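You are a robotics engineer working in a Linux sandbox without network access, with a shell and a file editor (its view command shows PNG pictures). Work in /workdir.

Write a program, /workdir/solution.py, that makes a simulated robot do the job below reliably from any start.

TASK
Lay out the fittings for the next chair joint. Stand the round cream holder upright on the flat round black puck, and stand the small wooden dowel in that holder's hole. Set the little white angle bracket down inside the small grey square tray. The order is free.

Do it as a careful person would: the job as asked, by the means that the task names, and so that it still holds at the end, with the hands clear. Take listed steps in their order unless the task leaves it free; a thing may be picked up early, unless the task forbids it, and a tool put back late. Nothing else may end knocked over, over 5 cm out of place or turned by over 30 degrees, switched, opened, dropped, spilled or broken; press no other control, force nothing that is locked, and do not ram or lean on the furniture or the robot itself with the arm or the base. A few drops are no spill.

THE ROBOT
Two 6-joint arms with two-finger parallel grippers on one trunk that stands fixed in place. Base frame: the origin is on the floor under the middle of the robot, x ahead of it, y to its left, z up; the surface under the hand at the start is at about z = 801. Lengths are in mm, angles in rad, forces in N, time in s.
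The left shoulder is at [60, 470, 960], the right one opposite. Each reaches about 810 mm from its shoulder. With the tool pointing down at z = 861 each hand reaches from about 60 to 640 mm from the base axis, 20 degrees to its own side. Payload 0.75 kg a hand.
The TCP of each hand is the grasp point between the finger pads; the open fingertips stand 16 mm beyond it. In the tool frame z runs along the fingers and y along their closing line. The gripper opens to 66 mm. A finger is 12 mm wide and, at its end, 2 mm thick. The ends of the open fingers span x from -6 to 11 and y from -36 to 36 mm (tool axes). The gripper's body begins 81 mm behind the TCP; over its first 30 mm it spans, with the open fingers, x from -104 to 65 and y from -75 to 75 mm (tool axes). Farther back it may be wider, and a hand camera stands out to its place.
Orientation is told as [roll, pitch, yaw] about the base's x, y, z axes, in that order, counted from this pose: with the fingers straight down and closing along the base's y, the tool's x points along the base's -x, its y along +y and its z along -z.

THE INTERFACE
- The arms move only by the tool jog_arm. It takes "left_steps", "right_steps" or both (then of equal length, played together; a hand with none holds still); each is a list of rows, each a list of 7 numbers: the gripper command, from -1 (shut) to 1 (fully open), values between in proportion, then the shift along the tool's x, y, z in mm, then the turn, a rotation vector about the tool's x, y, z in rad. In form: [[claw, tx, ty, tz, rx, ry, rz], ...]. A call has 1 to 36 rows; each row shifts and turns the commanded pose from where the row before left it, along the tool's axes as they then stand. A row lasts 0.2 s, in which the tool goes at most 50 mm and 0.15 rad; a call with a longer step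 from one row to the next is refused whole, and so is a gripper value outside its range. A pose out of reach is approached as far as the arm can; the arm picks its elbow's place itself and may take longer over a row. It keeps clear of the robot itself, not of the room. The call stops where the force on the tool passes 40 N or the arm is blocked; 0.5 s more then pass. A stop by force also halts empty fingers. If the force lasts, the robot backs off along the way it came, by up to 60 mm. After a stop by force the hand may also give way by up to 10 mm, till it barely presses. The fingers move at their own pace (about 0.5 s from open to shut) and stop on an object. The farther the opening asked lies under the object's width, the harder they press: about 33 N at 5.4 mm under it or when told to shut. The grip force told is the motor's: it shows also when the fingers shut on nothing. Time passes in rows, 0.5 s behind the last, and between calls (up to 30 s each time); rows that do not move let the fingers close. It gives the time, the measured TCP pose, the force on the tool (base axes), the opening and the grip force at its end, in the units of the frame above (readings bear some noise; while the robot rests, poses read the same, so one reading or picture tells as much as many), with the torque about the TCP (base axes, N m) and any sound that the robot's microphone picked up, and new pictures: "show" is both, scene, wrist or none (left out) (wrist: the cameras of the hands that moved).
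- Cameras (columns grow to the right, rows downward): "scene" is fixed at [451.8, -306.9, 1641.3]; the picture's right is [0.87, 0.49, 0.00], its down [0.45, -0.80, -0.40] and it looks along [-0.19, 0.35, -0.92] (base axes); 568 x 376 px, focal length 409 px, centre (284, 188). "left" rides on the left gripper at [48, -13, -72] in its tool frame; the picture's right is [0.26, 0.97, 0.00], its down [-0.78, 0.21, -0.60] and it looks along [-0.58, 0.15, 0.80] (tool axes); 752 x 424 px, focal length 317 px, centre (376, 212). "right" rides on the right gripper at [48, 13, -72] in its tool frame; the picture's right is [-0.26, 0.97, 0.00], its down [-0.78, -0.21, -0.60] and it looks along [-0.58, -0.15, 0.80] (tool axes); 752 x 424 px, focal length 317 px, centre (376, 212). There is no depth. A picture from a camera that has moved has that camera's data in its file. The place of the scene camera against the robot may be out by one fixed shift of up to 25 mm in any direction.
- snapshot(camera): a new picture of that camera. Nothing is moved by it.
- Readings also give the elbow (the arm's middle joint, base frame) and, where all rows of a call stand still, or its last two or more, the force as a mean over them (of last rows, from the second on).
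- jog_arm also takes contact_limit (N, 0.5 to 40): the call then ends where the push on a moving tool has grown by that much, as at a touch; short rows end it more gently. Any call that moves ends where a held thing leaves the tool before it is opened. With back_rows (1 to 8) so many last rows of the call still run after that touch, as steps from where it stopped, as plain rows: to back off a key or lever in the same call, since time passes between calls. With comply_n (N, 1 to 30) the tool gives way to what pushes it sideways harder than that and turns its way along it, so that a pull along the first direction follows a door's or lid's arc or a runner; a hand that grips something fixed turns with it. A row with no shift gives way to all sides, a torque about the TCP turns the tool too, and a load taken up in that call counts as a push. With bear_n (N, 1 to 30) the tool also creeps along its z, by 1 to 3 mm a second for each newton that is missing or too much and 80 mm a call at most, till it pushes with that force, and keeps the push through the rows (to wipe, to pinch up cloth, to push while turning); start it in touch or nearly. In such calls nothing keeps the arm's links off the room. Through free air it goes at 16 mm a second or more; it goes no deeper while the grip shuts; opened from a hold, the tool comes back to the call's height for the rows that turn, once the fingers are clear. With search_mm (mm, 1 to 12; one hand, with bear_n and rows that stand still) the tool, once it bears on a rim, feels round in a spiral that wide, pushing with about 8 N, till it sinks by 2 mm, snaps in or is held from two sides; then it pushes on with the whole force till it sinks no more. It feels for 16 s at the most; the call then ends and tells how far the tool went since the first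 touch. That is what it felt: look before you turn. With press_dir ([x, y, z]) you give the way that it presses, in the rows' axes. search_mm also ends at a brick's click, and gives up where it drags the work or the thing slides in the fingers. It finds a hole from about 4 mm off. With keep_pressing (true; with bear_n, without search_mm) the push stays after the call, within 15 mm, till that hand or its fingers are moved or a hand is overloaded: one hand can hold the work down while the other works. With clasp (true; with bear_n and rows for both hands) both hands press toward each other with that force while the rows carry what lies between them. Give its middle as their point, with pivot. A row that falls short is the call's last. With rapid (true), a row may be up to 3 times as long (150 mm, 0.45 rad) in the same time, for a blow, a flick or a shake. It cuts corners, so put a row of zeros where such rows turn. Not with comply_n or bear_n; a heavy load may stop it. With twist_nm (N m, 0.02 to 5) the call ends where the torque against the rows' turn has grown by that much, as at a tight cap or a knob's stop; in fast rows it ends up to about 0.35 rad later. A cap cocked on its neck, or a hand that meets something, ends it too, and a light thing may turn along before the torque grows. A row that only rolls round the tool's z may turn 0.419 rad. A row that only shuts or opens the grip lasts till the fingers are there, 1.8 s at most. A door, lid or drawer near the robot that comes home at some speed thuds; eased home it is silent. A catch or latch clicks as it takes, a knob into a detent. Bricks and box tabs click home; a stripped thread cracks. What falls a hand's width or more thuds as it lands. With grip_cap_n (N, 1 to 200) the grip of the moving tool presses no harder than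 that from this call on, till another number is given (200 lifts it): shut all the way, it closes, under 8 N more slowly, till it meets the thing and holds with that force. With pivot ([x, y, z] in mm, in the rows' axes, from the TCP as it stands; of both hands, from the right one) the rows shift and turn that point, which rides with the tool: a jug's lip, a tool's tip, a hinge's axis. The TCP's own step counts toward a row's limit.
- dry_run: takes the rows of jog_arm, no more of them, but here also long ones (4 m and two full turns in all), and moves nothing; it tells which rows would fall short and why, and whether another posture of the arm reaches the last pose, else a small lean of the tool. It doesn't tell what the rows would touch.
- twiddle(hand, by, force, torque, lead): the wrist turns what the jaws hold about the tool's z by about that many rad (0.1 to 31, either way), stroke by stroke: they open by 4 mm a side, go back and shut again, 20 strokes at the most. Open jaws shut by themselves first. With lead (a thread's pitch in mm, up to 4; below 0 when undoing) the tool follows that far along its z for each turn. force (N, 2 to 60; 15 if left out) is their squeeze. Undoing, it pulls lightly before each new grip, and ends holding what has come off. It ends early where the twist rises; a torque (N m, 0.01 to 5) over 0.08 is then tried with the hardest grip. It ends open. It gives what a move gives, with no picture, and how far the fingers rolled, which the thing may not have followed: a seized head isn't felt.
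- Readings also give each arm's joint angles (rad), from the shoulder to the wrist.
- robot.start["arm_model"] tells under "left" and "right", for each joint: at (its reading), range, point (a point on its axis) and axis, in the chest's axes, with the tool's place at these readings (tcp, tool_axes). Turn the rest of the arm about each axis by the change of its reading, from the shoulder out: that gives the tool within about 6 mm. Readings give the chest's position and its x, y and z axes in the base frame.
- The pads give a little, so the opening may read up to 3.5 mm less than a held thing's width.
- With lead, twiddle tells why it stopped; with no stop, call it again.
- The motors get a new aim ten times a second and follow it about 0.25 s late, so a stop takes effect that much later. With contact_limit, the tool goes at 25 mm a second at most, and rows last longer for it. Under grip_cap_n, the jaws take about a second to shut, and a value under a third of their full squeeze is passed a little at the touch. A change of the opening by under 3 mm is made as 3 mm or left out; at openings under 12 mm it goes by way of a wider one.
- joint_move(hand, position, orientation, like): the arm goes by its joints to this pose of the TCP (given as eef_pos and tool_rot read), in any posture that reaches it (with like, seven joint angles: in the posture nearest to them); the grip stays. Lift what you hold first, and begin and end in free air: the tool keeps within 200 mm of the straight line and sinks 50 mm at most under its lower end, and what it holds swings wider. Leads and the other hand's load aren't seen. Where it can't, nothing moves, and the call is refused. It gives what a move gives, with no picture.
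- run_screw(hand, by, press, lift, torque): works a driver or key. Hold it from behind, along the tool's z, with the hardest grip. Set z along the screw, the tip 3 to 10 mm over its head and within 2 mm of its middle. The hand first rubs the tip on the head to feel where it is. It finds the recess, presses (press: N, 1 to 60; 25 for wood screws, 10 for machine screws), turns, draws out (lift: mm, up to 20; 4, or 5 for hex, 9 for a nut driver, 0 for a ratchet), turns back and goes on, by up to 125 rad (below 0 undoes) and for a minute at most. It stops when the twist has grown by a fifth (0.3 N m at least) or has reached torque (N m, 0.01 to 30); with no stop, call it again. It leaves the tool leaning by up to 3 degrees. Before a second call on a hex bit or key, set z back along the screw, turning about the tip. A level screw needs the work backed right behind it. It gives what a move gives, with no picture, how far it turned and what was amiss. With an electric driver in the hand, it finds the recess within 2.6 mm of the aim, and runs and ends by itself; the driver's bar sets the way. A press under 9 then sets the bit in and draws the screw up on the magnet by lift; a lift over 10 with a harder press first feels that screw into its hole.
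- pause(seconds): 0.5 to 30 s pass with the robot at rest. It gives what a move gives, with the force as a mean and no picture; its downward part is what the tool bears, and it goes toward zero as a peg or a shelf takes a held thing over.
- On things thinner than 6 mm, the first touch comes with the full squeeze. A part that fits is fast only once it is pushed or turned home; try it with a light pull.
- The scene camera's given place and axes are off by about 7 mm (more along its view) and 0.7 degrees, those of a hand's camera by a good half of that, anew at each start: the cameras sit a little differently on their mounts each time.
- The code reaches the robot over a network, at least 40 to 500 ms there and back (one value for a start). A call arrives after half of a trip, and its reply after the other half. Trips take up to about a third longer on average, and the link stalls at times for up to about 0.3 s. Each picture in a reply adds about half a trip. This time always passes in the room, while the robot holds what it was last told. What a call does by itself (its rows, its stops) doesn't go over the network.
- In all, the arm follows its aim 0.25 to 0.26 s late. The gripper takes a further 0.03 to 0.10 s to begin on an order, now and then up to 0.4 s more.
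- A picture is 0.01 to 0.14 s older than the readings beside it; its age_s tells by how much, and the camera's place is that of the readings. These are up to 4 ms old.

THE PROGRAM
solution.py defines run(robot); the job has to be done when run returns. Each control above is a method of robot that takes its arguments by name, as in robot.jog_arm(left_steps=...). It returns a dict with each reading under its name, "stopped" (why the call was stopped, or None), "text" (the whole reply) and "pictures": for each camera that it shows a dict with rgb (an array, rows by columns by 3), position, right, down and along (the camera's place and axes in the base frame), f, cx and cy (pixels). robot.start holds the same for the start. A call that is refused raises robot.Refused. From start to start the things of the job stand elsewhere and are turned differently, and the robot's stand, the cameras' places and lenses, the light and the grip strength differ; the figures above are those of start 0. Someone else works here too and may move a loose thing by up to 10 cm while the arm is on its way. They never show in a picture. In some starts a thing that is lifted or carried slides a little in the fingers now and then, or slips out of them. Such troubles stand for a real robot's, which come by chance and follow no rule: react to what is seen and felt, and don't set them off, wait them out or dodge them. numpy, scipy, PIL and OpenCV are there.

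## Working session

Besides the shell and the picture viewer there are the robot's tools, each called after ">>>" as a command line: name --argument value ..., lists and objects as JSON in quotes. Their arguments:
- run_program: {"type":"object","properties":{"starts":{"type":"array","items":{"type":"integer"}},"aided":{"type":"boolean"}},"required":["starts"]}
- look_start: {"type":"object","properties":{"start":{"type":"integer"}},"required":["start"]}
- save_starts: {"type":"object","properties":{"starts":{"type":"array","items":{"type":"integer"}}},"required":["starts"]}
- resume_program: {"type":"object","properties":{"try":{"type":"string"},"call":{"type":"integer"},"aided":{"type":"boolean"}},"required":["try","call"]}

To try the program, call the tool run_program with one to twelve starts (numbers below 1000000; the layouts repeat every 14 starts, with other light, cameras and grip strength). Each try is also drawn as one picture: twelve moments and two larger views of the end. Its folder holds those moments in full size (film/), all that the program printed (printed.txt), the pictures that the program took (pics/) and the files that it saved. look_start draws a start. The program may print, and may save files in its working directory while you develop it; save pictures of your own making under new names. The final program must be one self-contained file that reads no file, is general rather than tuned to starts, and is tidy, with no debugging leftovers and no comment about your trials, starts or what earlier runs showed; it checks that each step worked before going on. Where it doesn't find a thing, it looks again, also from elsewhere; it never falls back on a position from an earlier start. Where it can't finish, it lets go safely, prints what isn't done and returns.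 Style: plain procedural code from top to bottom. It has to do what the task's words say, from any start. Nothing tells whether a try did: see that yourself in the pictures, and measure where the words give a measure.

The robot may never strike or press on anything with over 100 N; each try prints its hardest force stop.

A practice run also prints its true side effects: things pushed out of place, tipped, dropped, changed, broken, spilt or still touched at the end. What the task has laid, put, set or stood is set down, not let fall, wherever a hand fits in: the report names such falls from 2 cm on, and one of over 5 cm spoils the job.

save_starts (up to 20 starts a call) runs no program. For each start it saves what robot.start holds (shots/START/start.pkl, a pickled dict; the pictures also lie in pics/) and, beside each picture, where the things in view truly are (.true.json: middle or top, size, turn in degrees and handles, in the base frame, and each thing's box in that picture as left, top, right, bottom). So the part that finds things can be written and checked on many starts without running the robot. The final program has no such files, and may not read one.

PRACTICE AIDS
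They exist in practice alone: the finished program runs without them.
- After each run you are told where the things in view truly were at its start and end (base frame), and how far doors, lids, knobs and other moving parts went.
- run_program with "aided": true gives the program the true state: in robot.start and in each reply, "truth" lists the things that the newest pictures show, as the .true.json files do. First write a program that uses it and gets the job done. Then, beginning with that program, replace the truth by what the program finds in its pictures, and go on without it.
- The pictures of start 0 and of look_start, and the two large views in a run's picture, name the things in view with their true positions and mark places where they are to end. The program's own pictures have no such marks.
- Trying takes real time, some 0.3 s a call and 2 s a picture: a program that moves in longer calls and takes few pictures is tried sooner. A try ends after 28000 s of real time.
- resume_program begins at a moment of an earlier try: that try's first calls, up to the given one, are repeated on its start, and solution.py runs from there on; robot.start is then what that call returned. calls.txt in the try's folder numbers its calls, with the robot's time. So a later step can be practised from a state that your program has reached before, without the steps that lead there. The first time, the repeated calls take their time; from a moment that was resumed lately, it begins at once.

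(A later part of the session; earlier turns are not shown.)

```bash
cd /workdir; cat src/b_vision.py
```

```text
# ---------------------------------------------------------------- seeing

def camera_pose(picture):
    T = pose(shift=picture["position"])
    u, _, v = np.linalg.svd(np.array([picture["right"], picture["down"], picture["along"]], float).T)
    T[:3, :3] = u @ v
    return T


def project(view, points):
    ahead = (points - view.T[:3, 3]) @ view.T[:3, :3]
    return view.f * ahead[..., :2] / np.maximum(ahead[..., 2:], 1) + view.centre


def pixels_per_mm(view, point):
    return view.f / max((point - place(view.T)) @ view.T[:3, 2], 30)


def sample(image, pixels):
    flat = pixels.reshape(-1, 2).astype(np.float32)
    padded = np.resize(flat, (len(flat) // 1000 + 1, 1000, 2))
    return cv2.remap(image, padded, None, cv2.INTER_LINEAR).ravel()[:len(flat)].reshape(pixels.shape[:-1])


def on_bench(points, margin=0):
    return ((points[:, :2] > BENCH[0] - margin) & (points[:, :2] < BENCH[1] + margin)).all(1)


def altered(view, **changes):
    return SimpleNamespace(**{**vars(view), **changes})


def covered(view, parts, T, margin=3):
    """A copy of the view in which whatever lies behind these parts is left out."""
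    free = view.free.copy()
    for part in parts:
        hull = cv2.convexHull(np.clip(project(view, apply(T, part)), -1e4, 1e4).round().astype(np.int32))
        cv2.fillConvexPoly(free, hull, 0)
        cv2.polylines(free, [hull], True, 0, 2 * margin)
    return altered(view, free=free)


def make_view(picture, T, tool=None, opening=0):
    """A picture with its camera and, for each thing, a map that is 0 on the table and 1 or more on it."""
    rgb = cv2.GaussianBlur(picture["rgb"].astype(np.float32), (0, 0), 0.8)
    view = SimpleNamespace(T=T, f=picture["f"], centre=np.array([picture["cx"], picture["cy"]]) - 0.5,
                           free=np.pad(np.ones(np.subtract(rgb.shape[:2], 6), np.float32), 3),
                           floor=-np.inf, close=tool is not None)
    if view.close:
        view = covered(view, fingers(opening), tool)
    rows, columns = np.nonzero(view.free[::8, ::8])
    rays = np.c_[(8 * np.c_[columns, rows] - view.centre) / view.f, np.ones(len(rows))] @ T[:3, :3].T
    table = on_bench(place(T) + rays * (T[2, 3] - TABLE) / np.maximum(-rays[:, 2:], 1e-3))
    ground = np.median(rgb[8 * rows, 8 * columns][table if table.sum() > 50 else slice(None)], 0)
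    red, green, blue = np.moveaxis(rgb - ground, 2, 0)
    light = (red + green + blue) / ground.sum()
    unit = 4 + 0.16 * ground.mean()
    yellow = ((red + green) / 2 - blue) / unit
    grey = light - np.maximum(yellow - 0.8, 0) * 1.5
    # Where the picture is overexposed, cream and wood lose their colour.
    glare = np.clip((rgb[..., :2].min(2) - 205) / 20, 0, 2)
    view.maps = {"holder": np.maximum(yellow, glare), "dowel": (red - blue) / (1.8 * unit) + 0.3 * (light + glare),
                 "bracket": grey / 0.9, "tray": grey / 0.45, "puck": -light / 0.17, "fingers": -light / 0.2}
    return view


def outline(view, parts, T, count):
    """About so many points on the silhouette of the parts, and its outward normals in the picture."""
    hulls = []
    for part in parts:
        points = apply(T, part)
        pixels = project(view, points)
        order = cv2.convexHull(pixels.astype(np.float32), returnPoints=False)[:, 0]
        sides = pixels[np.roll(order, -1)] - pixels[order]
        lengths = norm(sides, axis=1) + 1e-9
        hulls.append((points[order], pixels[order], sides[:, ::-1] * (1, -1) / lengths[:, None], lengths))
    step = sum(hull[3].sum() for hull in hulls) / count
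    found = []
    for corners, _, normals, lengths in hulls:
        ends = np.cumsum(lengths)
        marks = np.arange(step / 2, ends[-1], step)
        side = np.searchsorted(ends, marks)
        rest = ((ends[side] - marks) / lengths[side])[:, None]
        points = rest * corners[side] + (1 - rest) * corners[(side + 1) % len(corners)]
        beyond = project(view, points) + normals[side] * 0.3 * step
        outer = np.all([(beyond @ n.T - (p * n).sum(1)).max(1) > 0 for _, p, n, _ in hulls], 0)
        outer &= points[:, 2] > view.floor
        found.append((points[outer], normals[side][outer]))
    return map(np.vstack, zip(*found))


def match(view, kind, parts, T, shifts, blur, least=0.6, pull=0.0):
    """The best score (up to 1) that the outline gets at one of these shifts, and that shift.

    The score is the mean contrast across the outline, of which the share `least` has to be in sight.
    """
    points, normals = outline(view, parts, T, 60)
    across = normals * max(1.3, blur * pixels_per_mm(view, place(T)))
    pixels = project(view, points + shifts[:, None])
    contrast = sample(view.maps[kind], pixels - across) - sample(view.maps[kind], pixels + across)
    seen = sample(view.free, pixels - across) * sample(view.free, pixels + across)
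    scores = (np.tanh(1.5 * contrast) * seen).sum(1) / np.maximum(seen.sum(1), least * len(points) + 1)
    best = np.argmax(scores - pull * norm(shifts, axis=1))
    return scores[best], shifts[best]


def snap(view, kind, parts, T, reach, least):
    """The shift, within reach, that lays the outline on the picture: first coarsely, then finely."""
    shift, coarse = np.zeros(3), max(reach / 7, 1.5)
    for span, step in ((reach, coarse), (coarse, coarse / 3)):
        across = np.arange(-round(span / step), round(span / step) + 1) * step
        shifts = grid(across, across, 1.5 * across) @ view.T[:3, :3].T
        score, more = match(view, kind, parts, shifted(T, shift), shifts, 1.3 * step, least, pull=0.004)
        shift += more
    return score, shift


def edge_misfit(view, kind, parts, T, span):
    """Outline points, how far the picture's edge lies from each, how that changes with a shift, and weights."""
    points, normals = outline(view, parts, T, 160)
    pixels = project(view, points)
    scale = pixels_per_mm(view, place(T))
    span = max(1.5, span * scale)
    offsets = np.arange(-span - 1, span + 1.01, 0.5)
    line = pixels[:, None] + offsets[:, None] * normals[:, None]
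    profile = sample(view.maps[kind], line)
    fall, offsets = profile[:, :-2] - profile[:, 2:], offsets[1:-1]
    peak = 1 + np.argmax((fall * np.exp(-0.5 * (offsets / span) ** 2))[:, 1:-1], 1)
    before, top, after = (fall[np.arange(len(peak)), peak + k] for k in (-1, 0, 1))
    misfit = offsets[peak] + np.clip((after - before) / np.maximum(2 * top - before - after, 1e-6), -2, 2) / 4
    weight = np.clip(top / 0.25, 0, 1) ** 2 * sample(view.free, line).min(1)
    slope = np.stack([((project(view, points + e) - pixels) * normals).sum(1) for e in np.eye(3) * 0.1], 1)
    return points, misfit / scale, slope * 10 / scale, weight


def unknown(T, pivot, shift, turn, axes=None):
    """A pose to be fitted, with how far it may well be off (mm, degrees) along and about the given axes."""
    axes = np.kron(np.eye(2), np.eye(3) if axes is None else axes[:3, :3])
    spread = np.r_[np.broadcast_to(shift, 3), np.broadcast_to(turn, 3) * DEG]
    return SimpleNamespace(T=T, start=T, pivot=pivot, change=np.zeros(6),
                           stiffness=axes @ np.diag(spread ** -2.0) @ axes.T)


def sighting(view, kind, body, reach, least=0.6, camera=None, parts=None):
    """A thing's outline in one view; body and camera are the unknown poses that it depends on."""
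    return SimpleNamespace(view=view, kind=kind, body=body, reach=reach, least=least, camera=camera, score=0.0,
                           parts=parts or THINGS[kind].parts, rough=0.2 if parts else THINGS[kind].rough)


def fit(sightings, unknowns):
    """Moves the unknown poses until the outlines lie on the edges in the pictures, and scores each sighting."""
    size = 6 * len(unknowns)
    slot = {id(u): slice(6 * i, 6 * i + 6) for i, u in enumerate(unknowns)}
    for stage, span in enumerate((2.0, 2.0, 1.5, 1.5, 1.5, 1.0, 1.0, 1.0, 0.7, 0.7)):
        normal, pull = np.zeros((size, size)), np.zeros(size)
        for u in unknowns:
            normal[slot[id(u)], slot[id(u)]] = u.stiffness
            pull[slot[id(u)]] = -u.stiffness @ u.change
        for s in sightings:
            shift = np.zeros(3)
            if stage == 0:
                s.score, shift = snap(s.view, s.kind, s.parts, s.body.T, s.reach, s.least)
            if s.score < 0.35:
                continue
            points, misfit, slope, weight = edge_misfit(s.view, s.kind, s.parts, shifted(s.body.T, shift),
                                                        span + s.rough)
            pixel = 1 / pixels_per_mm(s.view, place(s.body.T))
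            noise = np.hypot(s.rough, 0.5 * pixel)
            weight = weight / (1 + (misfit / (noise + 0.3 * span)) ** 2) / (2 * noise) ** 2
            rows = np.zeros((len(points), size))
            for u, sign in ((s.body, 1), (s.camera, -1)):
                if u:
                    rows[:, slot[id(u)]] = sign * np.c_[slope, np.cross(points - u.pivot, slope)]
            # Glare and blur make a whole outline look a little fatter or thinner; that tells nothing.
            weights = np.diag(weight) - np.outer(weight, weight) / (weight.sum() + pixel ** -2)
            normal += rows.T @ weights @ rows
            pull += rows.T @ weights @ (misfit + slope @ shift)
        step = np.linalg.solve(normal, pull)
        for u in unknowns:
            u.change += step[slot[id(u)]]
            u.T = shifted(turned(u.start, u.change[3:], u.pivot), u.change[:3])
        for s in sightings:
            if s.camera:
                s.view.T = s.camera.T
    for s in sightings:
        s.score = match(s.view, s.kind, s.parts, s.body.T, np.zeros((1, 3)), 0.7 + s.rough, s.least)[0]


def refine(view, kind, T, reach, least=0.6, tilt=np.inf):
    """Fits a thing that stands near this pose: its score, its pose, and by how much it seems tilted."""
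    loose, tilt = 1 if view.close else 0.01, min(tilt, THINGS[kind].tilt)
    body = unknown(T, middle(kind, T), (6, 6, 6 * loose), (tilt * loose, tilt * loose, 12))
    seen = sighting(view, kind, body, reach, least)
    fit([seen], [body])
    return SimpleNamespace(score=seen.score, T=body.T, tilt=body.change[3:] * FLAT)


def candidates(view, kind, spots):
    """Scores the thing in every way that it can lie, at those spots where the picture has its colour."""
    item = THINGS[kind]
    width = 2 * int(5 * min(pixels_per_mm(view, spots.mean(0)), 3)) + 1
    colour = cv2.dilate(cv2.blur(view.maps[kind], (3, 3)) * view.free, np.ones((width, width)))
    spots = spots[sample(colour, project(view, spots + apply(item.rests[0], item.parts[0].mean(0)))) > 0.7]
    cells, cell_of = np.unique(spots[:, :2] // 50, axis=0, return_inverse=True)
    found = []
    for cell, (way, rest) in product(range(len(cells)), enumerate(item.rests)):
        near = np.random.default_rng(0).permutation(spots[cell_of.ravel() == cell])[:1500]
        best = 0
        for yaw in np.arange(0, max(item.period - 0.01, 0.01), 15 * DEG):
            T = shifted(about_z(yaw) @ rest, near.mean(0))
            score, shift = match(view, kind, item.parts, T, near - near.mean(0), 2.2)
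            found.append((score - 0.03 * bool(way), shifted(T, shift), way))
            best = max(best, score)
            if best < 0.25 and yaw > 50 * DEG:
                break
    return sorted(found, key=lambda entry: -entry[0])


def find(view, kind, near=None, reach=50, allowance=0.0):
    """The thing as this view shows it near a place, or anywhere on the bench; None if it isn't there."""
    low, high = BENCH + [[-30], [30]] if near is None else (near[:2] - reach, near[:2] + reach)
    heights = TABLE + (np.arange(-24, 41, 8) if view.close else np.zeros(1))
    spots = grid(np.arange(low[0], high[0], 2), np.arange(low[1], high[1], 2), heights)
    best, least = None, THINGS[kind].sure - allowance
    for score, T, way in candidates(view, kind, spots)[:10]:
        if score > 0.4:
            found = refine(view, kind, T, 3)
            found.way, found.score = way, found.score - 0.03 * bool(way) - 0.2 * norm(found.tilt)
            if found.score > least:
                best, least = found, found.score
    return best


def find_mount(picture, tool, opening):
    """Where a hand's camera really sits on the tool, judged from how it sees the fingertips."""
    mount = inv(tool) @ camera_pose(picture)
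    view = make_view(picture, camera_pose(picture), tool, opening)
    view = altered(view, T=mount, free=np.ones_like(view.free), floor=-15)
    tips = unknown(pose(), np.zeros(3), 5, 0.3)
    fit([sighting(view, "fingers", tips, 10.5, parts=finger_tips(opening))], [tips])
    return inv(tips.T) @ mount
```

```bash
cd /workdir; cat src/c_motion.py
```

```text
# ---------------------------------------------------------------- moving

UPPER_ARM, FOREARM, HAND = 305.9, 300.0, 200.0
SPAN = 600.0
# Usable ranges of waist (counted inward), shoulder, elbow and the three wrist joints: short of the
# fixtures beside the bench, of the stops, of the stretched arm and of the straight wrist.
LOW = np.array([0.3, -1.4, 0.30, -2.9, 0.25, -2.9])
HIGH = np.array([2.0, 1.35, 2.7, 2.9, 2.1, 2.9])
# How far friction makes each joint trail its command, turning forward and backward.
TRAIL = np.array([[2, 10, 6, 4, 4, 4], [-2, -25, -6, -4, -4, -4]]) / 1000
TRAIL_SPREAD = np.array([6, 25, 20, 10, 15, 8]) / 1000


def shoulder(hand):
    return np.array([60.0, 470.0 * SIDE[hand], 960.0])


def joints(hand, T):
    wrist = place(T) - HAND * T[:3, 2] - shoulder(hand)
    span = norm(wrist)
    elbow = np.arccos(np.clip((span ** 2 - UPPER_ARM ** 2 - FOREARM ** 2) / (2 * UPPER_ARM * FOREARM), -1, 1))
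    upper = np.arccos(wrist[2] / span) - np.arctan2(FOREARM * np.sin(elbow), UPPER_ARM + FOREARM * np.cos(elbow))
    W = (about_z(heading(wrist)) @ about_y(upper + elbow)).T[:3, :3] @ T[:3, :3]
    return np.array([heading(wrist), upper, elbow, heading(W[:, 2]),
                     np.arccos(np.clip(W[2, 2], -1, 1)), np.arctan2(W[2, 1], -W[2, 0])])


def elbow_pose(hand, q):
    return pose(shift=shoulder(hand)) @ about_z(q[0]) @ about_y(q[1]) @ pose(shift=UP * UPPER_ARM) @ about_y(q[2])


def forward(hand, q):
    return elbow_pose(hand, q) @ pose((0, 0, q[3]), UP * FOREARM) @ about_y(q[4]) @ pose((0, 0, q[5]), UP * HAND)


def arm_points(hand, T, width):
    """Points spread over the forearm and the hand, with the tool at T."""
    forearm = grid((-30, 30), (-30, 30), np.linspace(0, FOREARM, 11))
    return np.vstack([apply(elbow_pose(hand, joints(hand, T)), forearm), apply(T, np.vstack(hand_points(width)))])


def within_reach(hand, T):
    """The pose, drawn toward the shoulder if the arm is too short for it."""
    wrist = place(T) - HAND * T[:3, 2] - shoulder(hand)
    return shifted(T, -wrist * FLAT * max(1 - np.sqrt(max(SPAN ** 2 - wrist[2] ** 2, 0)) / norm(wrist[:2]), 0))


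def reading(reply, hand):
    T = pose(shift=reply[hand + "_eef_pos"])
    T[:3, :3] = Rotation.from_euler("xyz", reply[hand + "_tool_rot"]).as_matrix() * (-1, 1, -1)
    return T


def tool(w, hand):
    """The tool's pose as read, with the tilt that its camera has found the reading to miss."""
    T = reading(w.reply, hand)
    return turned(T, w.arms[hand].tilt, place(T))


def opening(w, hand):
    return w.reply[hand + "_grip_width"]


def send(w, hand, rows):
    """Plays the rows. Gives False if they were cut short because a stretched arm took its friction for a force."""
    for first in range(0, len(rows), 36):
        steps = [[w.arms[hand].claw, *map(float, row)] for row in rows[first:first + 36]]
        w.reply = w.robot.jog_arm(**{hand + "_steps": steps})
        if w.reply["stopped"]:
            named = OTHER[hand] if OTHER[hand] in w.reply["stopped"] else hand
            for halted in (hand, named):
                w.arms[halted].aim = reading(w.reply, halted)
            if "force" not in w.reply["stopped"] or joints(named, reading(w.reply, named))[2] > 1.0:
                raise Trouble(w.reply["stopped"])
            return False
    return True


def rows_along(w, hand, path):
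    """Rows that command each joint ahead of the path by as much as it trails, and the way each turns last."""
    arm = w.arms[hand]
    here = joints(hand, reading(w.reply, hand))
    lead = np.clip(joints(hand, arm.aim) - here, arm.trail[1], arm.trail[0])
    sense, rows = np.zeros(6), []
    for T in path:
        q = joints(hand, within_reach(hand, turned(T, -arm.tilt, place(T))))
        moving = abs(q - here) > 0.0007
        sense, here = np.where(moving, np.sign(q - here), sense), np.where(moving, q, here)
        lead = np.select([sense > 0, sense < 0], arm.trail, lead)
        aim = forward(hand, q + lead)
        gap = inv(arm.aim) @ aim
        for left in range(1 + int(max(norm(place(gap)) / 45, norm(turn_of(gap)) / 0.14)), 0, -1):
            step = between(np.eye(4), inv(arm.aim) @ aim, 1 / left)
            rows.append(np.r_[place(step), turn_of(step)])
            arm.aim = arm.aim @ step
    return rows + [np.zeros(6)], sense


def follow(w, hand, path):
    """Leads the tool along the poses, and learns from where it ends how far the joints trail."""
    arm = w.arms[hand]
    for _ in range(3):
        rows, sense = rows_along(w, hand, path)
        if send(w, hand, rows):
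            break
        path = path[np.argmin([norm(place(T) - place(tool(w, hand))) for T in path]):]
    else:
        raise Trouble(f"the {hand} arm keeps being stopped")
    q = joints(hand, reading(w.reply, hand))
    # More trail than friction accounts for means that the robot's command is not the one kept here.
    trail = np.clip(joints(hand, arm.aim) - q, TRAIL[1] - 1.3 * TRAIL_SPREAD, TRAIL[0] + 1.3 * TRAIL_SPREAD)
    arm.aim = forward(hand, q + trail)
    arm.trail += 0.5 * (trail - arm.trail) * [sense > 0, sense < 0]
    arm.trail = np.sort(np.clip(arm.trail, TRAIL - TRAIL_SPREAD, TRAIL + TRAIL_SPREAD), 0)[::-1]


def eased(rows):
    count = int(rows) + 1
    return (1 - np.cos(np.pi * np.arange(1, count + 1) / count)) / 2


def line(A, B, pace):
    step = inv(A) @ B
    return [between(A, B, s) for s in eased(max(norm(place(step)) / pace, norm(turn_of(step)) / 0.06))]


def move(w, hand, T, within=2.5, pace=8.0):
    """Moves straight to the pose, and corrects if the reading is not that near it."""
    for _ in range(3):
        follow(w, hand, line(tool(w, hand), T, pace))
        if norm((place(T) - place(tool(w, hand))) * (1, 1, 0.7)) < within:
            break


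def command(w, hand, aim):
    step, w.arms[hand].aim = inv(w.arms[hand].aim) @ aim, aim
    send(w, hand, [np.r_[place(step), turn_of(step)]])


def lower(w, hand, goal, play=2.0):
    """Sinks to the pose in small steps, or until something bears the tool. Gives the height that is left.

    It waits a little whenever it is out of line by more than the play. The arm is soft, so that it
    presses with a few newtons at most.
    """
    arm = w.arms[hand]
    follow(w, hand, [shifted(tool(w, hand), -UP)])
    heights, forces, waited = [], [], 0
    for _ in range(120):
        T = tool(w, hand)
        miss = place(goal) - place(T)
        forces.append(w.reply[hand + "_contact_force"][2])
        if not waited:
            heights.append(-miss[2])
        stalled = len(heights) > 4 and heights[-5] - heights[-1] < 2
        if miss[2] > -0.8 or stalled or forces[-1] > max(np.percentile(forces, 60), 5) + 5:
            break
        waited = waited + 1 if norm(miss[:2]) > play and waited < 4 else 0
        step = np.clip(0.8 * miss, -3, 3) * FLAT - UP * (0 if waited else 2)
        command(w, hand, turned(shifted(arm.aim, step), 0.3 * turn_of(goal @ inv(T)), place(arm.aim)))
    return -miss[2]


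def slack_aim(w, hand):
    """The command at which no joint pulls either way."""
    return forward(hand, joints(hand, reading(w.reply, hand)) + w.arms[hand].trail.mean(0))


def set_opening(w, hand, width):
    w.arms[hand].claw = float(np.clip(2 * width / OPEN - 1, -1, 1))
    if not any(send(w, hand, [np.zeros(6)]) for _ in range(3)):
        raise Trouble(f"the {hand} fingers keep being stopped")


def obstacles(w, skip=()):
    """Upright cylinders (middle, radius, top) around the things whose places are known."""
    for kind, T in w.at.items():
        if kind not in skip:
            points, centre = apply(T, THINGS[kind].points), middle(kind, T)
            top = points[:, 2].max() + (20 if kind == "holder" and "dowel" not in w.at else 0)
            yield centre[:2], norm((points - centre)[:, :2], axis=1).max(), top


def ground_under(points, cylinders, margin):
    """The height of what lies under each point: the table, a thing, the robot's stand or the fixtures."""
    ground = np.where(on_bench(points), TABLE, np.where(points[:, 0] < BENCH[0, 0], TABLE + 45, TABLE + 170))
    for centre, radius, top in cylinders:
        ground = np.where(norm(points[:, :2] - centre, axis=1) < radius + margin, np.maximum(ground, top), ground)
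    return ground


def route(w, hand, goal, waist=0, wrist=0, rise=0):
    """Poses that lead to the goal by turning the joints evenly, just high enough to clear everything.

    For a detour, the waist or the wrist turns early (above 0) or late (below 0), or the path rises midway.
    """
    arm, start = w.arms[hand], tool(w, hand)
    a, b = joints(hand, start), joints(hand, goal)
    shares = eased((1 + 0.2 * abs(waist)) * max(norm(place(goal) - place(start)) / 18, abs(b - a).max() / 0.08, 2))
    path = [forward(hand, a + (s + s * (1 - s) * np.array([waist, 0, 0, wrist, wrist, wrist])) * (b - a)) for s in shares]
    points = np.vstack(hand_points(round(opening(w, hand))))
    if arm.holds:
        points = np.vstack([points, apply(arm.grip, THINGS[arm.holds].points[::3])])
    cylinders = list(obstacles(w, [arm.holds]))
    # Anywhere on the way a thing may stand that was not there at the last look.
    unseen = TABLE + (JOBS[arm.holds].rim if arm.holds else 60)
    height = 20 + max(T[2, 3] + np.max(np.maximum(ground_under(P, cylinders, 25), unseen) - P[:, 2])
                      for T in [start] + path for P in [apply(T, points)])
    first, last = max(start[2, 3], height), max(goal[2, 3], height)
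    return [shifted(T, UP * (first + s * (last - first) + 4 * s * (1 - s) * rise - T[2, 3]))
            for s, T in zip([0, *shares], [start] + path)]


def crowding(w, hand, path):
    """How near a path comes to the other arm and to the fixtures beside the bench."""
    other = cKDTree(arm_points(OTHER[hand], tool(w, OTHER[hand]), round(opening(w, OTHER[hand]))))
    gaps = [min(other.query(points)[0].min(), BENCH[1, 1] + 60 - abs(points[points[:, 0] > 180, 1]).max(initial=0))
            for T in path for points in [arm_points(hand, T, round(opening(w, hand)))]]
    return np.mean(np.exp(-np.array(gaps) / 15))


def travel(w, hand, goal):
    """Goes to a pose in free air, by the route that leaves the most room."""
    w.arms[hand].tilt = np.zeros(3)
    path = route(w, hand, goal)
    if crowding(w, hand, path) > 0.002 and not w.arms[hand].holds:
        detours = [route(w, hand, goal, *detour) for detour in product(range(-2, 3), (-1, 0, 1), (0, 90))]
        path = min(detours, key=lambda detour: crowding(w, hand, detour))
    if path[0][2, 3] > tool(w, hand)[2, 3] + 3:
        move(w, hand, path[0], within=6)
    follow(w, hand, path[1:])
    move(w, hand, goal, within=4)


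def parked(hand):
    return shifted(leaning(-90 * DEG * SIDE[hand], 0), (50, 250 * SIDE[hand], 1020))


def park(w, hand):
    """Takes an empty hand out of the way and out of the scene camera's sight."""
    if norm(place(parked(hand)) - place(tool(w, hand))) > 30:
        travel(w, hand, parked(hand))


def park_both(w):
    for hand in sorted(SIDE, key=lambda hand: joints(hand, tool(w, hand))[2]):
        park(w, hand)
```

```bash
cd /workdir; cat src/d_plan.py
```

```text
# ---------------------------------------------------------------- choosing postures

LENS = np.array([48.0, 0.0, -72.0])
PAD = np.array([3.7, 0.0, 11.0])
TIP_CORNERS = grid((-1.3, 8.7), [0], [16])
# The line of sight between the open fingers, in the tool's axes.
BETWEEN = np.array([-0.38, 0.0, 0.925])


def facing(T, point, distance):
    """The tool, turned as in T, placed so that its camera sees the point from that far."""
    return shifted(T, point - apply(T, LENS + distance * BETWEEN))


def backed_off(T, distance):
    return T @ pose(shift=-distance * BETWEEN)


def strain(hand, T, width, cylinders, floor=TABLE):
    """How awkward a pose is, by its nearness to the joints' limits and to things; inf if it won't do."""
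    q = joints(hand, T) * (-SIDE[hand], 1, 1, 1, 1, 1)
    room = np.minimum(q - LOW, HIGH - q)
    if room.min() < 0:
        return np.inf
    tips, body = (apply(T, points) for points in hand_points(width))
    points = np.vstack([tips, body])
    gap = np.min(body[:, 2] - ground_under(body, (), 0)) + TABLE - min(floor, TABLE)
    for centre, radius, top in cylinders:
        gap = min(gap, np.maximum(norm(points[:, :2] - centre, axis=1) - radius, points[:, 2] - top).min())
    if gap < 2 or abs(points[:, 1]).max() > BENCH[1, 1]:
        return np.inf
    spare_reach = UPPER_ARM * (1 - np.cos(q[2] / 2)) * 2
    return np.exp(-room / 0.2).sum() + 6 * np.exp(-spare_reach / 16) + 4 * np.exp(-gap / 8) + 0.03 * abs(q[3])


def yaws_around(hand, point, step):
    return heading(point - shoulder(hand)) + np.arange(-90, 91, step) * DEG


def gripping(point, yaw, lean, tips):
    """The tool with its pads' middle over the point and its fingertips at that height."""
    T = leaning(yaw, lean * DEG)
    return shifted(T, (point - apply(T, PAD)) * FLAT + UP * (tips - apply(T, TIP_CORNERS)[:, 2].min()))


def grips(w, hand, kind):
    """Ways to take a thing: the tool's pose, the thing's pose to go with it, its width there and a cost."""
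    T = w.at[kind]
    foot = apply(T, THINGS[kind].points)[:, 2].min()
    if kind == "dowel":
        # By one end, leaning back, so that the free end can be turned to point down.
        for D, lean in product((T, T @ pose((np.pi, 0, 0), (0, 0, 40))), (-30, -22, -38)):
            yield gripping(apply(D, (0, 0, 31.5)), heading(D[:, 2]), lean, foot), D, 8, abs(lean + 30) / 30
    elif kind == "holder":
        # By the neck, leaning as much as the reach to the puck needs.
        for yaw, lean in product(yaws_around(hand, place(T), 15), range(15, 61, 5)):
            yield gripping(place(T), yaw, lean, foot + 17.5), T, 25, abs(lean - 30) / 60
    else:
        # By the faces of an upright leg, or across the ridge if it lies like a tent.
        point, across, width = [((-9.5, 0, 11), 0, 3), ((-9.5, 0, 13), 0, 3), ((-9, 0, 2), 1, 20)][w.way[kind]]
        for flip, lean in product((-1, 1), (0, 10, 20, 30)):
            yaw = heading(T[:, across]) + flip * 90 * DEG
            tips = apply(T, THINGS[kind].points)[:, 2].max() - 10
            yield gripping(apply(T, point), yaw, lean, tips), T, width, abs(lean - 10) / 60


def seat(w, kind, yaw):
    """The pose in which the thing is let go; for the bracket the yaw counts from the tray's."""
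    base = w.at[JOBS[kind].base]
    if kind == "bracket":
        T = about_z(heading(base[:, 0]) + yaw) @ THINGS[kind].rests[w.way[kind]]
        T = shifted(T, -middle(kind, T) * FLAT)
    else:
        T = about_z(yaw)
    return shifted(T, place(base) + UP * JOBS[kind].seat)


def aside(w, hand, kind, T, side):
    """A pose beside and above the seat from which the hand sees the base past what it holds, and how far
    that pose lies over the one with the best view."""
    job = JOBS[kind]
    T = shifted(T, UP * (job.rim - job.seat + 24))
    lens = T @ w.arms[hand].mount
    to_base = middle(job.base, w.at[job.base]) - place(lens)
    sight = lens[:3, :3] @ (0.48 * side, -0.3, 1)
    shift = to_base - sight * np.clip(to_base[2] / min(sight[2], -0.01), 145, 200)
    excess = max(-shift[2], 0)
    return shifted(T, shift + UP * excess), excess


def puttings(w, hand, kind, grip, width, q):
    """Ways to set a held thing down, best first: cost, the seat's yaw, the tool's pose there and aside."""
    base = JOBS[kind].base
    cylinders, floor = list(obstacles(w, (kind, base))), w.at[base][2, 3]
    yaws = np.arange(0, 360, 12) if kind != "bracket" else np.add.outer([0, 90, 180, 270], [0, -12, 12]).ravel()
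    found = []
    for yaw in yaws * DEG:
        T = seat(w, kind, yaw) @ inv(grip)
        cost = strain(hand, T, width, cylinders, floor) + 0.1 * norm(joints(hand, T) - q)
        cost += 2 * abs(np.sin(2 * yaw)) * (kind == "bracket")
        for side in (-1, 1) if cost < np.inf else ():
            A, excess = aside(w, hand, kind, T, side)
            held = apply(A @ grip, THINGS[kind].points[::6])
            blocked = np.min(held[:, 2] - ground_under(held, cylinders, 12)) < 10
            more = 0.5 * min(strain(hand, A, width, cylinders, floor), 20) + 10 * blocked + excess / 40
            found.append((cost + more, yaw, T, A))
    return sorted(found, key=lambda entry: entry[0])


def plan_pick(w, kind, in_place=None):
    """The hand and grip that suit both the taking and the setting down."""
    cylinders = list(obstacles(w, ["puck", kind] if kind == "holder" and stacked(w) else [kind]))
    options = []
    for hand in SIDE:
        for T, D, width, cost in grips(w, hand, kind):
            wide = OPEN if kind == "holder" else width + 24
            cost += strain(hand, T, wide, cylinders, apply(D, THINGS[kind].points)[:, 2].min())
            if cost < np.inf:
                look = facing(T, middle(kind, D), 190)
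                cost += 0.5 * strain(hand, look, OPEN, cylinders)
                if hand == in_place and norm(turn_of(inv(look) @ tool(w, hand))) < 14 * DEG:
                    cost -= 0.8
                options.append(SimpleNamespace(cost=cost, hand=hand, T=T, D=D, width=width, wide=wide, look=look))
    best, least = None, np.inf
    for o in sorted(options, key=lambda o: o.cost):
        if o.cost < least:
            ways = puttings(w, o.hand, kind, inv(o.T) @ o.D, o.width, joints(o.hand, o.T))
            if ways and o.cost + ways[0][0] < least:
                best, least = o, o.cost + ways[0][0]
    if best is None:
        raise Trouble(f"no grip brings the {kind} to the {JOBS[kind].base}")
    return best


def stacked(w):
    return "puck" in w.at and norm((place(w.at["puck"]) - place(w.at["holder"]))[:2]) < 35


def viewpoints(w, hand, kind, leans, distances):
    """Poses from which an empty hand has a thing in plain sight, with their costs."""
    centre = middle(kind, w.at[kind])
    cylinders = list(obstacles(w))
    others = [c for c in cylinders if norm(c[0] - centre[:2]) > 20]
    for yaw, lean, distance in product(yaws_around(hand, centre, 15), leans, distances):
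        T = facing(leaning(yaw, lean * DEG), centre, distance)
        cost = strain(hand, T, OPEN, cylinders) + (distance - distances[0]) / 100 + abs(lean - leans[0]) / 40
        if cost < np.inf:
            sight = np.linspace(centre, apply(T, LENS), 30)[4:]
            yield cost + 1.5 * np.any(sight[:, 2] < ground_under(sight, others, 20) + 15), T


def plan_put(w, hand, kind):
    """The seat's yaw, the pose aside, and a pose from which the other hand watches at about a right angle."""
    arm, base = w.arms[hand], JOBS[kind].base
    width = round(opening(w, hand))
    ways = puttings(w, hand, kind, arm.grip, width, joints(hand, tool(w, hand)))[:16]
    if ways and not JOBS[kind].watched:
        return SimpleNamespace(yaw=ways[0][1], aside=ways[0][3])
    posts = list(viewpoints(w, OTHER[hand], base, (40, 30, 48), (220, 260, 310, 370)))
    watcher, holder = np.vstack(hand_points(OPEN)), np.vstack(hand_points(width))
    centre = middle(base, w.at[base])
    best, least = None, np.inf
    for cost, yaw, T, A in ways:
        tree, tree_aside = cKDTree(apply(T, holder)), cKDTree(apply(A, holder))
        for more, P in posts:
            angle = abs(np.angle(np.exp(1j * (heading(P[:, 1]) - heading(T[:, 1])))))
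            total = cost + more + 1.5 * (angle - 95 * DEG) ** 2
            if total < least:
                points = apply(P, watcher)
                gap = min(tree.query(points)[0].min(), tree_aside.query(points)[0].min())
                hidden = tree_aside.query(np.linspace(centre, apply(P, LENS), 20))[0].min() < 45
                total += 3 * hidden + 20 * np.exp(-gap / 15)
                if total < least and gap > 35:
                    best, least = SimpleNamespace(yaw=yaw, aside=A, post=P), total
    if best is None:
        raise Trouble(f"the {base} is out of reach with this grip")
    return best
```

```bash
cd /workdir; cat src/e_work.py
```

```text
# ---------------------------------------------------------------- looking

def hand_views(w, *hands):
    """Pictures from these hands' cameras, taken together with fresh readings."""
    still = {hand + "_steps": [[w.arms[hand].claw] + [0.0] * 6] for hand in hands}
    w.reply = w.robot.jog_arm(show="wrist", **still)
    return [make_view(w.reply["pictures"][hand], tool(w, hand) @ w.arms[hand].mount, tool(w, hand), opening(w, hand))
            for hand in hands]


def look(w, camera):
    if camera in SIDE:
        return hand_views(w, camera)[0]
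    picture = w.robot.snapshot(camera=camera)["pictures"][camera]
    return make_view(picture, shifted(camera_pose(picture), w.scene_shift))


def level(w, hand, T, tilt):
    """Things stand upright, so a tilt that they seem to have is the hand's own. Gives T set upright."""
    w.arms[hand].tilt = w.arms[hand].tilt - tilt
    return turned(T, -tilt, place(tool(w, hand)))


def note(w, kind, found, hand=None):
    """Keeps a thing's pose. A hand's sighting also tells how far the scene camera is out."""
    w.way[kind] = found.way
    w.at[kind] = level(w, hand, found.T, found.tilt) if hand else found.T
    if not hand:
        w.from_scene[kind] = middle(kind, found.T) - w.scene_shift
    elif kind in w.from_scene:
        offset = (middle(kind, w.at[kind]) - w.from_scene.pop(kind)) * FLAT
        if norm(offset) < 55:
            w.scene_offsets.append(offset)
            change = np.median(w.scene_offsets, 0) - w.scene_shift
            w.scene_shift = w.scene_shift + change
            for other in w.from_scene:
                w.at[other] = shifted(w.at[other], change)


def forget(w, kind):
    w.at.pop(kind, None)
    w.from_scene.pop(kind, None)


def survey(w):
    """Parks the hands and takes the rough places of all things from the scene camera."""
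    park_both(w)
    view = look(w, "scene")
    for kind in THINGS:
        forget(w, kind)
        found = find(view, kind)
        if found:
            note(w, kind, found)
            view = covered(view, THINGS[kind].parts, found.T, 1)


def without_others(w, view, kind):
    """The view without the larger things of which a part could be taken for this one."""
    for other in {"dowel": ["holder"], "bracket": ["holder", "tray"]}.get(kind, []):
        found = other in w.at and find(view, other, place(w.at[other]))
        if found:
            view = covered(view, THINGS[other].parts, found.T, 2)
    return view


def search(w, kind):
    """Looks over the bench with the hands' cameras for a thing that the scene camera doesn't show."""
    for hand, (x, y) in product(SIDE, ((330, 60), (520, 30), (520, 260), (330, 280))):
        spot = np.array([x, y * SIDE[hand], TABLE])
        park(w, OTHER[hand])
        travel(w, hand, facing(leaning(heading(spot - shoulder(hand)), 10 * DEG), spot, 330))
        found = find(without_others(w, look(w, hand), kind), kind)
        if found:
            return note(w, kind, found, hand)
    raise Trouble(f"the {kind} is nowhere to be seen")


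def spot(w, hand, view, kind):
    """Finds a thing in a hand's view, where it was last seen or wherever it has been moved to nearby."""
    near = middle(kind, w.at[kind])
    found = find(view, kind, near) or find(view, kind, near, 140)
    if found:
        note(w, kind, found, hand)
    return found


def inspect(w, kind, leans):
    """A close view that shows a thing whole, with the room over and under it; tries several sides."""
    failed = []
    for _ in range(8):
        if kind not in w.at or len(failed) == 2:
            search(w, kind)
            failed = []
        options = [(cost + sum(5 * (norm(turn_of(inv(T) @ F)) < 40 * DEG) for F in failed), hand, T)
                   for hand in SIDE for cost, T in viewpoints(w, hand, kind, leans, (190, 240, 300))]
        if not options:
            break
        _, hand, T = min(options, key=lambda option: option[0])
        park(w, OTHER[hand])
        travel(w, hand, T)
        view = look(w, hand)
        found = spot(w, hand, view, kind)
        if not found:
            failed.append(T)
            continue
        room = apply(found.T, THINGS[kind].points) + np.multiply.outer([-14, 0, 20], UP)[:, None]
        if sample(view.free, project(view, room)).mean() > 0.97:
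            return altered(view, T=turned(view.T, -found.tilt, place(tool(w, hand))))
    raise Trouble(f"the {kind} can't be made out")


def dowel_in_holder(w, view):
    holder = w.at["holder"]
    view = altered(covered(view, THINGS["holder"].parts, holder), floor=holder[2, 3] + 35)
    across = np.arange(-3, 3.1, 0.5)
    score, shift = match(view, "dowel", THINGS["dowel"].parts, shifted(holder, UP * 14),
                         grid(across, across, range(-2, 23)), 1.2, least=0.25)
    return score > 0.6 and shift[2] < 6


def holder_on_puck(w, view):
    """Whether the puck shows under the holder and is centred on it; notes its place if it shows."""
    view = covered(view, THINGS["holder"].parts, w.at["holder"], 2)
    view.maps = {"puck": 0.45 * view.maps["puck"]}
    under, across = shifted(w.at["holder"], UP * -14), np.arange(-20, 20.1, 0.8)
    score, shift = match(view, "puck", [lathe((23, 0), (23, 14))], under, grid(across, across, [0]), 1.0, least=0.3)
    if score > 0.6:
        forget(w, "puck")
        w.at["puck"] = shifted(under, shift)
    return score > 0.6 and norm(shift) < 4.5


def bracket_in_tray(w, view):
    tray = w.at["tray"]
    found = find(covered(view, THINGS["tray"].parts, tray, 1), "bracket", place(tray), 24, allowance=0.15)
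    if not found:
        return False
    lens, centre = place(view.T), middle("bracket", found.T)
    height = tray[2, 3] + JOBS["bracket"].seat + middle("bracket", THINGS["bracket"].rests[found.way])[2]
    centre = lens + (centre - lens) * (height - lens[2]) / (centre[2] - lens[2])
    return np.all(abs(apply(inv(tray), centre)[:2]) < (8, 10))


def next_job(w):
    """Looks at the work as it stands, and names the first thing that is not yet in its place."""
    survey(w)
    view = inspect(w, "holder", (40, 32, 48))
    done = {"dowel": dowel_in_holder(w, view), "holder": holder_on_puck(w, view), "bracket": False}
    if done["dowel"]:
        forget(w, "dowel")
    if all((done["dowel"], done["holder"])):
        done["bracket"] = bracket_in_tray(w, inspect(w, "tray", (0, 10, 20)))
    w.undone = [kind for kind in JOBS if not done[kind]]
    return w.undone[0] if w.undone else None


# ---------------------------------------------------------------- taking and setting down

def approach(w, kind):
    """Brings a hand to where it sees the thing and can go straight in to grip it."""
    hand = None
    for _ in range(5):
        plan = plan_pick(w, kind, hand)
        if plan.hand == hand:
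            away = inv(plan.look) @ tool(w, hand)
            if norm(turn_of(away)) < 14 * DEG and norm(place(away)) < 60:
                return plan
        hand = plan.hand
        park(w, OTHER[hand])
        travel(w, hand, plan.look)
        if not spot(w, hand, without_others(w, look(w, hand), kind), kind):
            search(w, kind)
            hand = None
    raise Trouble(f"the {kind}'s pose stays unclear")


def check_held(w, hand):
    arm = w.arms[hand]
    if abs(opening(w, hand) - arm.width + 1) > (1.7 if arm.width < 5 else 4):
        raise Trouble(f"the {arm.holds} is not in the fingers")


def pick(w, kind):
    """Takes a thing, correcting by the hand's camera on the way in. Gives the hand that holds it."""
    plan = approach(w, kind)
    hand, arm = plan.hand, w.arms[plan.hand]
    grip, w.at[kind] = inv(plan.T) @ plan.D, plan.D
    flat = kind == "dowel"
    for distance, height in ((55, 0), (6, 10)):
        move(w, hand, shifted(backed_off(w.at[kind] @ inv(grip), distance), UP * height), pace=5)
        set_opening(w, hand, plan.wide)
        found = refine(look(w, hand), kind, w.at[kind], 9, least=0.5, tilt=1.5)
        if found.score < THINGS[kind].sure - 0.15:
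            raise Trouble(f"the {kind} has moved")
        w.at[kind] = level(w, hand, found.T, found.tilt * (not flat))
    # The dowel is so low that the fingertips have to feel for the table.
    if lower(w, hand, shifted(w.at[kind] @ inv(grip), -UP * 6 * flat)) > 4 + 6 * flat:
        raise Trouble(f"the fingers don't get down to the {kind}")
    command(w, hand, slack_aim(w, hand))
    set_opening(w, hand, plan.width + 7)
    set_opening(w, hand, 0)
    arm.holds, arm.grip, arm.width, arm.taken = kind, grip, plan.width, tool(w, hand)
    check_held(w, hand)
    move(w, hand, shifted(tool(w, hand), UP * 22), within=6, pace=4)
    check_held(w, hand)
    return hand


def held_unknown(w, hand):
    """The held thing's pose: it can slide and turn between the pads, but hardly across them."""
    T = tool(w, hand)
    return unknown(T @ w.arms[hand].grip, apply(T, PAD), (2.5, 0.4, 2.5), (0.7, 4, 0.7), T)


def watch(w, hand, kind, link):
    """Measures the held thing and its base in the hand's own picture and in that of the other hand, if it watches;
    link is the watching camera's pose against the base. Gives the link anew, and whether all was seen."""
    arm, job = w.arms[hand], JOBS[kind]
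    own, *others = hand_views(w, hand, OTHER[hand]) if job.watched else hand_views(w, hand)
    check_held(w, hand)
    T, B = tool(w, hand), w.at[job.base]
    held = held_unknown(w, hand)
    base = unknown(B, place(B), 4, (1, 1, 3))
    camera = unknown(B @ link, place(B), 8, 1.5)
    for reach in (17, 6, 1.5):
        of_held, of_base = [], []
        sides = [(covered(altered(view, T=camera.T), fingers(opening(w, hand)), T), camera) for view in others]
        for view, moves in [(own, None)] + sides:
            # The dowel's outline is lost in front of the holder, which is much the same colour.
            clear = covered(view, THINGS[job.base].parts, base.T) if kind == "dowel" else view
            of_held.append(sighting(clear, kind, held, reach, 0.35, moves))
            behind = covered(view, THINGS[kind].parts, held.T, 4)
            of_base.append(sighting(behind, job.base, base, reach, 0.25 if moves else 0.2, moves))
        fit(of_held + of_base, [held, base, camera])
    if of_base[-1].score < 0.5:
        raise Trouble(f"the {job.base} has moved")
    if max(seen.score for seen in of_held) < 0.5:
        raise Trouble(f"the {kind} has shifted in the fingers")
    arm.grip = inv(T) @ held.T
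    w.at[job.base] = level(w, hand, base.T, base.change[3:] * FLAT)
    return inv(base.T) @ camera.T, min(seen.score for seen in of_held + of_base) > 0.45


def come_beside(w, hand, kind):
    """Carries the held thing to beside its base and finds that base, wherever it stands by then."""
    base = JOBS[kind].base
    for _ in range(4):
        plan, expected = plan_put(w, hand, kind), place(w.at[base])
        travel(w, hand, plan.aside)
        check_held(w, hand)
        view, held = look(w, hand), held_unknown(w, hand)
        fit([sighting(view, kind, held, 9, 0.4)], [held])
        w.arms[hand].grip = inv(tool(w, hand)) @ held.T
        if spot(w, hand, covered(view, THINGS[kind].parts, held.T), base):
            if norm((place(w.at[base]) - expected)[:2]) < 25:
                return plan
        else:
            found = find(look(w, "scene"), base, expected, 140)
            if not found:
                break
            note(w, base, found)
    raise Trouble(f"the {base} is not where it was seen")


def post_watcher(w, hand, base, post):
    """Brings the watching hand to its post, as seen by its own camera. Gives that camera's pose against the base."""
    travel(w, hand, post)
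    expected = place(w.at[base])
    for first in (True, False):
        view = look(w, hand)
        found = find(view, base, expected)
        if not found:
            raise Trouble(f"the {hand} hand can't see the {base}")
        if not first or norm(place(found.T) - expected) < 12:
            break
        move(w, hand, shifted(post, place(found.T) - expected), within=5)
    period = THINGS[base].period
    yaw = heading(w.at[base][:, 0]) - heading(found.T[:, 0])
    return inv(found.T @ about_z(np.round(yaw / period) * period if period else yaw)) @ view.T


def put(w, hand, kind):
    """Centres the held thing over its base, lowers it to its seat and lets go."""
    arm, job = w.arms[hand], JOBS[kind]
    plan = come_beside(w, hand, kind)
    link = post_watcher(w, OTHER[hand], job.base, plan.post) if job.watched else pose()
    misses = 0
    for clearance in [18] + [10] * 18:
        move(w, hand, shifted(seat(w, kind, plan.yaw) @ inv(arm.grip), UP * (job.rim - job.seat + clearance)), pace=5)
        link, all_seen = watch(w, hand, kind, link)
        T, goal = tool(w, hand), seat(w, kind, plan.yaw) @ inv(arm.grip)
        miss = place(T) - place(goal) - UP * (job.rim - job.seat + 10)
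        if all_seen and norm(miss) < 5 and norm(turn_of(goal @ inv(T))) < 3 * DEG:
            # If it keeps landing on the rim, the aim is shifted a little, each time another way.
            aside = apply(about_z(2.4 * misses), (0.8 * (misses > 2), 0, -job.sink))
            if lower(w, hand, shifted(goal, aside), job.play) < job.sink + job.spare:
                return release(w, hand)
            misses += 1
    raise Trouble(f"the {kind} won't go to its seat")


def release(w, hand):
    arm = w.arms[hand]
    kind, arm.holds = arm.holds, None
    forget(w, kind)
    w.at[kind] = tool(w, hand) @ arm.grip
    command(w, hand, slack_aim(w, hand))
    set_opening(w, hand, arm.width + 6)
    if kind == "holder":
        set_opening(w, hand, arm.width + 24)
    move(w, hand, shifted(tool(w, hand), UP * 40), within=8, pace=5)
    set_opening(w, hand, OPEN)


def let_go(w):
    """Sets a thing that is still held back where it was taken from, and opens and raises the hands."""
    for hand, arm in w.arms.items():
        if arm.holds and opening(w, hand) > 0.4 * arm.width:
            park(w, OTHER[hand])
            travel(w, hand, shifted(arm.taken, UP * 20))
            lower(w, hand, shifted(arm.taken, UP * -6))
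            release(w, hand)
        arm.holds = None
        if opening(w, hand) < OPEN - 3:
            move(w, hand, shifted(tool(w, hand), UP * 30), within=8)
            set_opening(w, hand, OPEN)


def run(robot):
    start = robot.start
    w = SimpleNamespace(robot=robot, reply=start, arms={}, at={}, way={}, from_scene={}, scene_offsets=[],
                        scene_shift=np.zeros(3), undone=list(JOBS))
    for hand in SIDE:
        T = reading(start, hand)
        w.arms[hand] = SimpleNamespace(aim=T, claw=1.0, trail=TRAIL.copy(), tilt=np.zeros(3), holds=None,
                                       mount=find_mount(start["pictures"][hand], T, opening(w, hand)))
    for _ in range(10):
        try:
            let_go(w)
            kind = next_job(w)
            if kind is None:
                break
            if kind == "holder":
                inspect(w, "puck", (20, 30, 40))
            if kind not in w.at:
                search(w, kind)
            put(w, pick(w, kind), kind)
        except (Trouble, robot.Refused) as trouble:
            print(f"Trying again: {trouble}.")
    let_go(w)
    park_both(w)
    for kind in w.undone:
        print(f"Not done: {JOBS[kind].words}.")
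```

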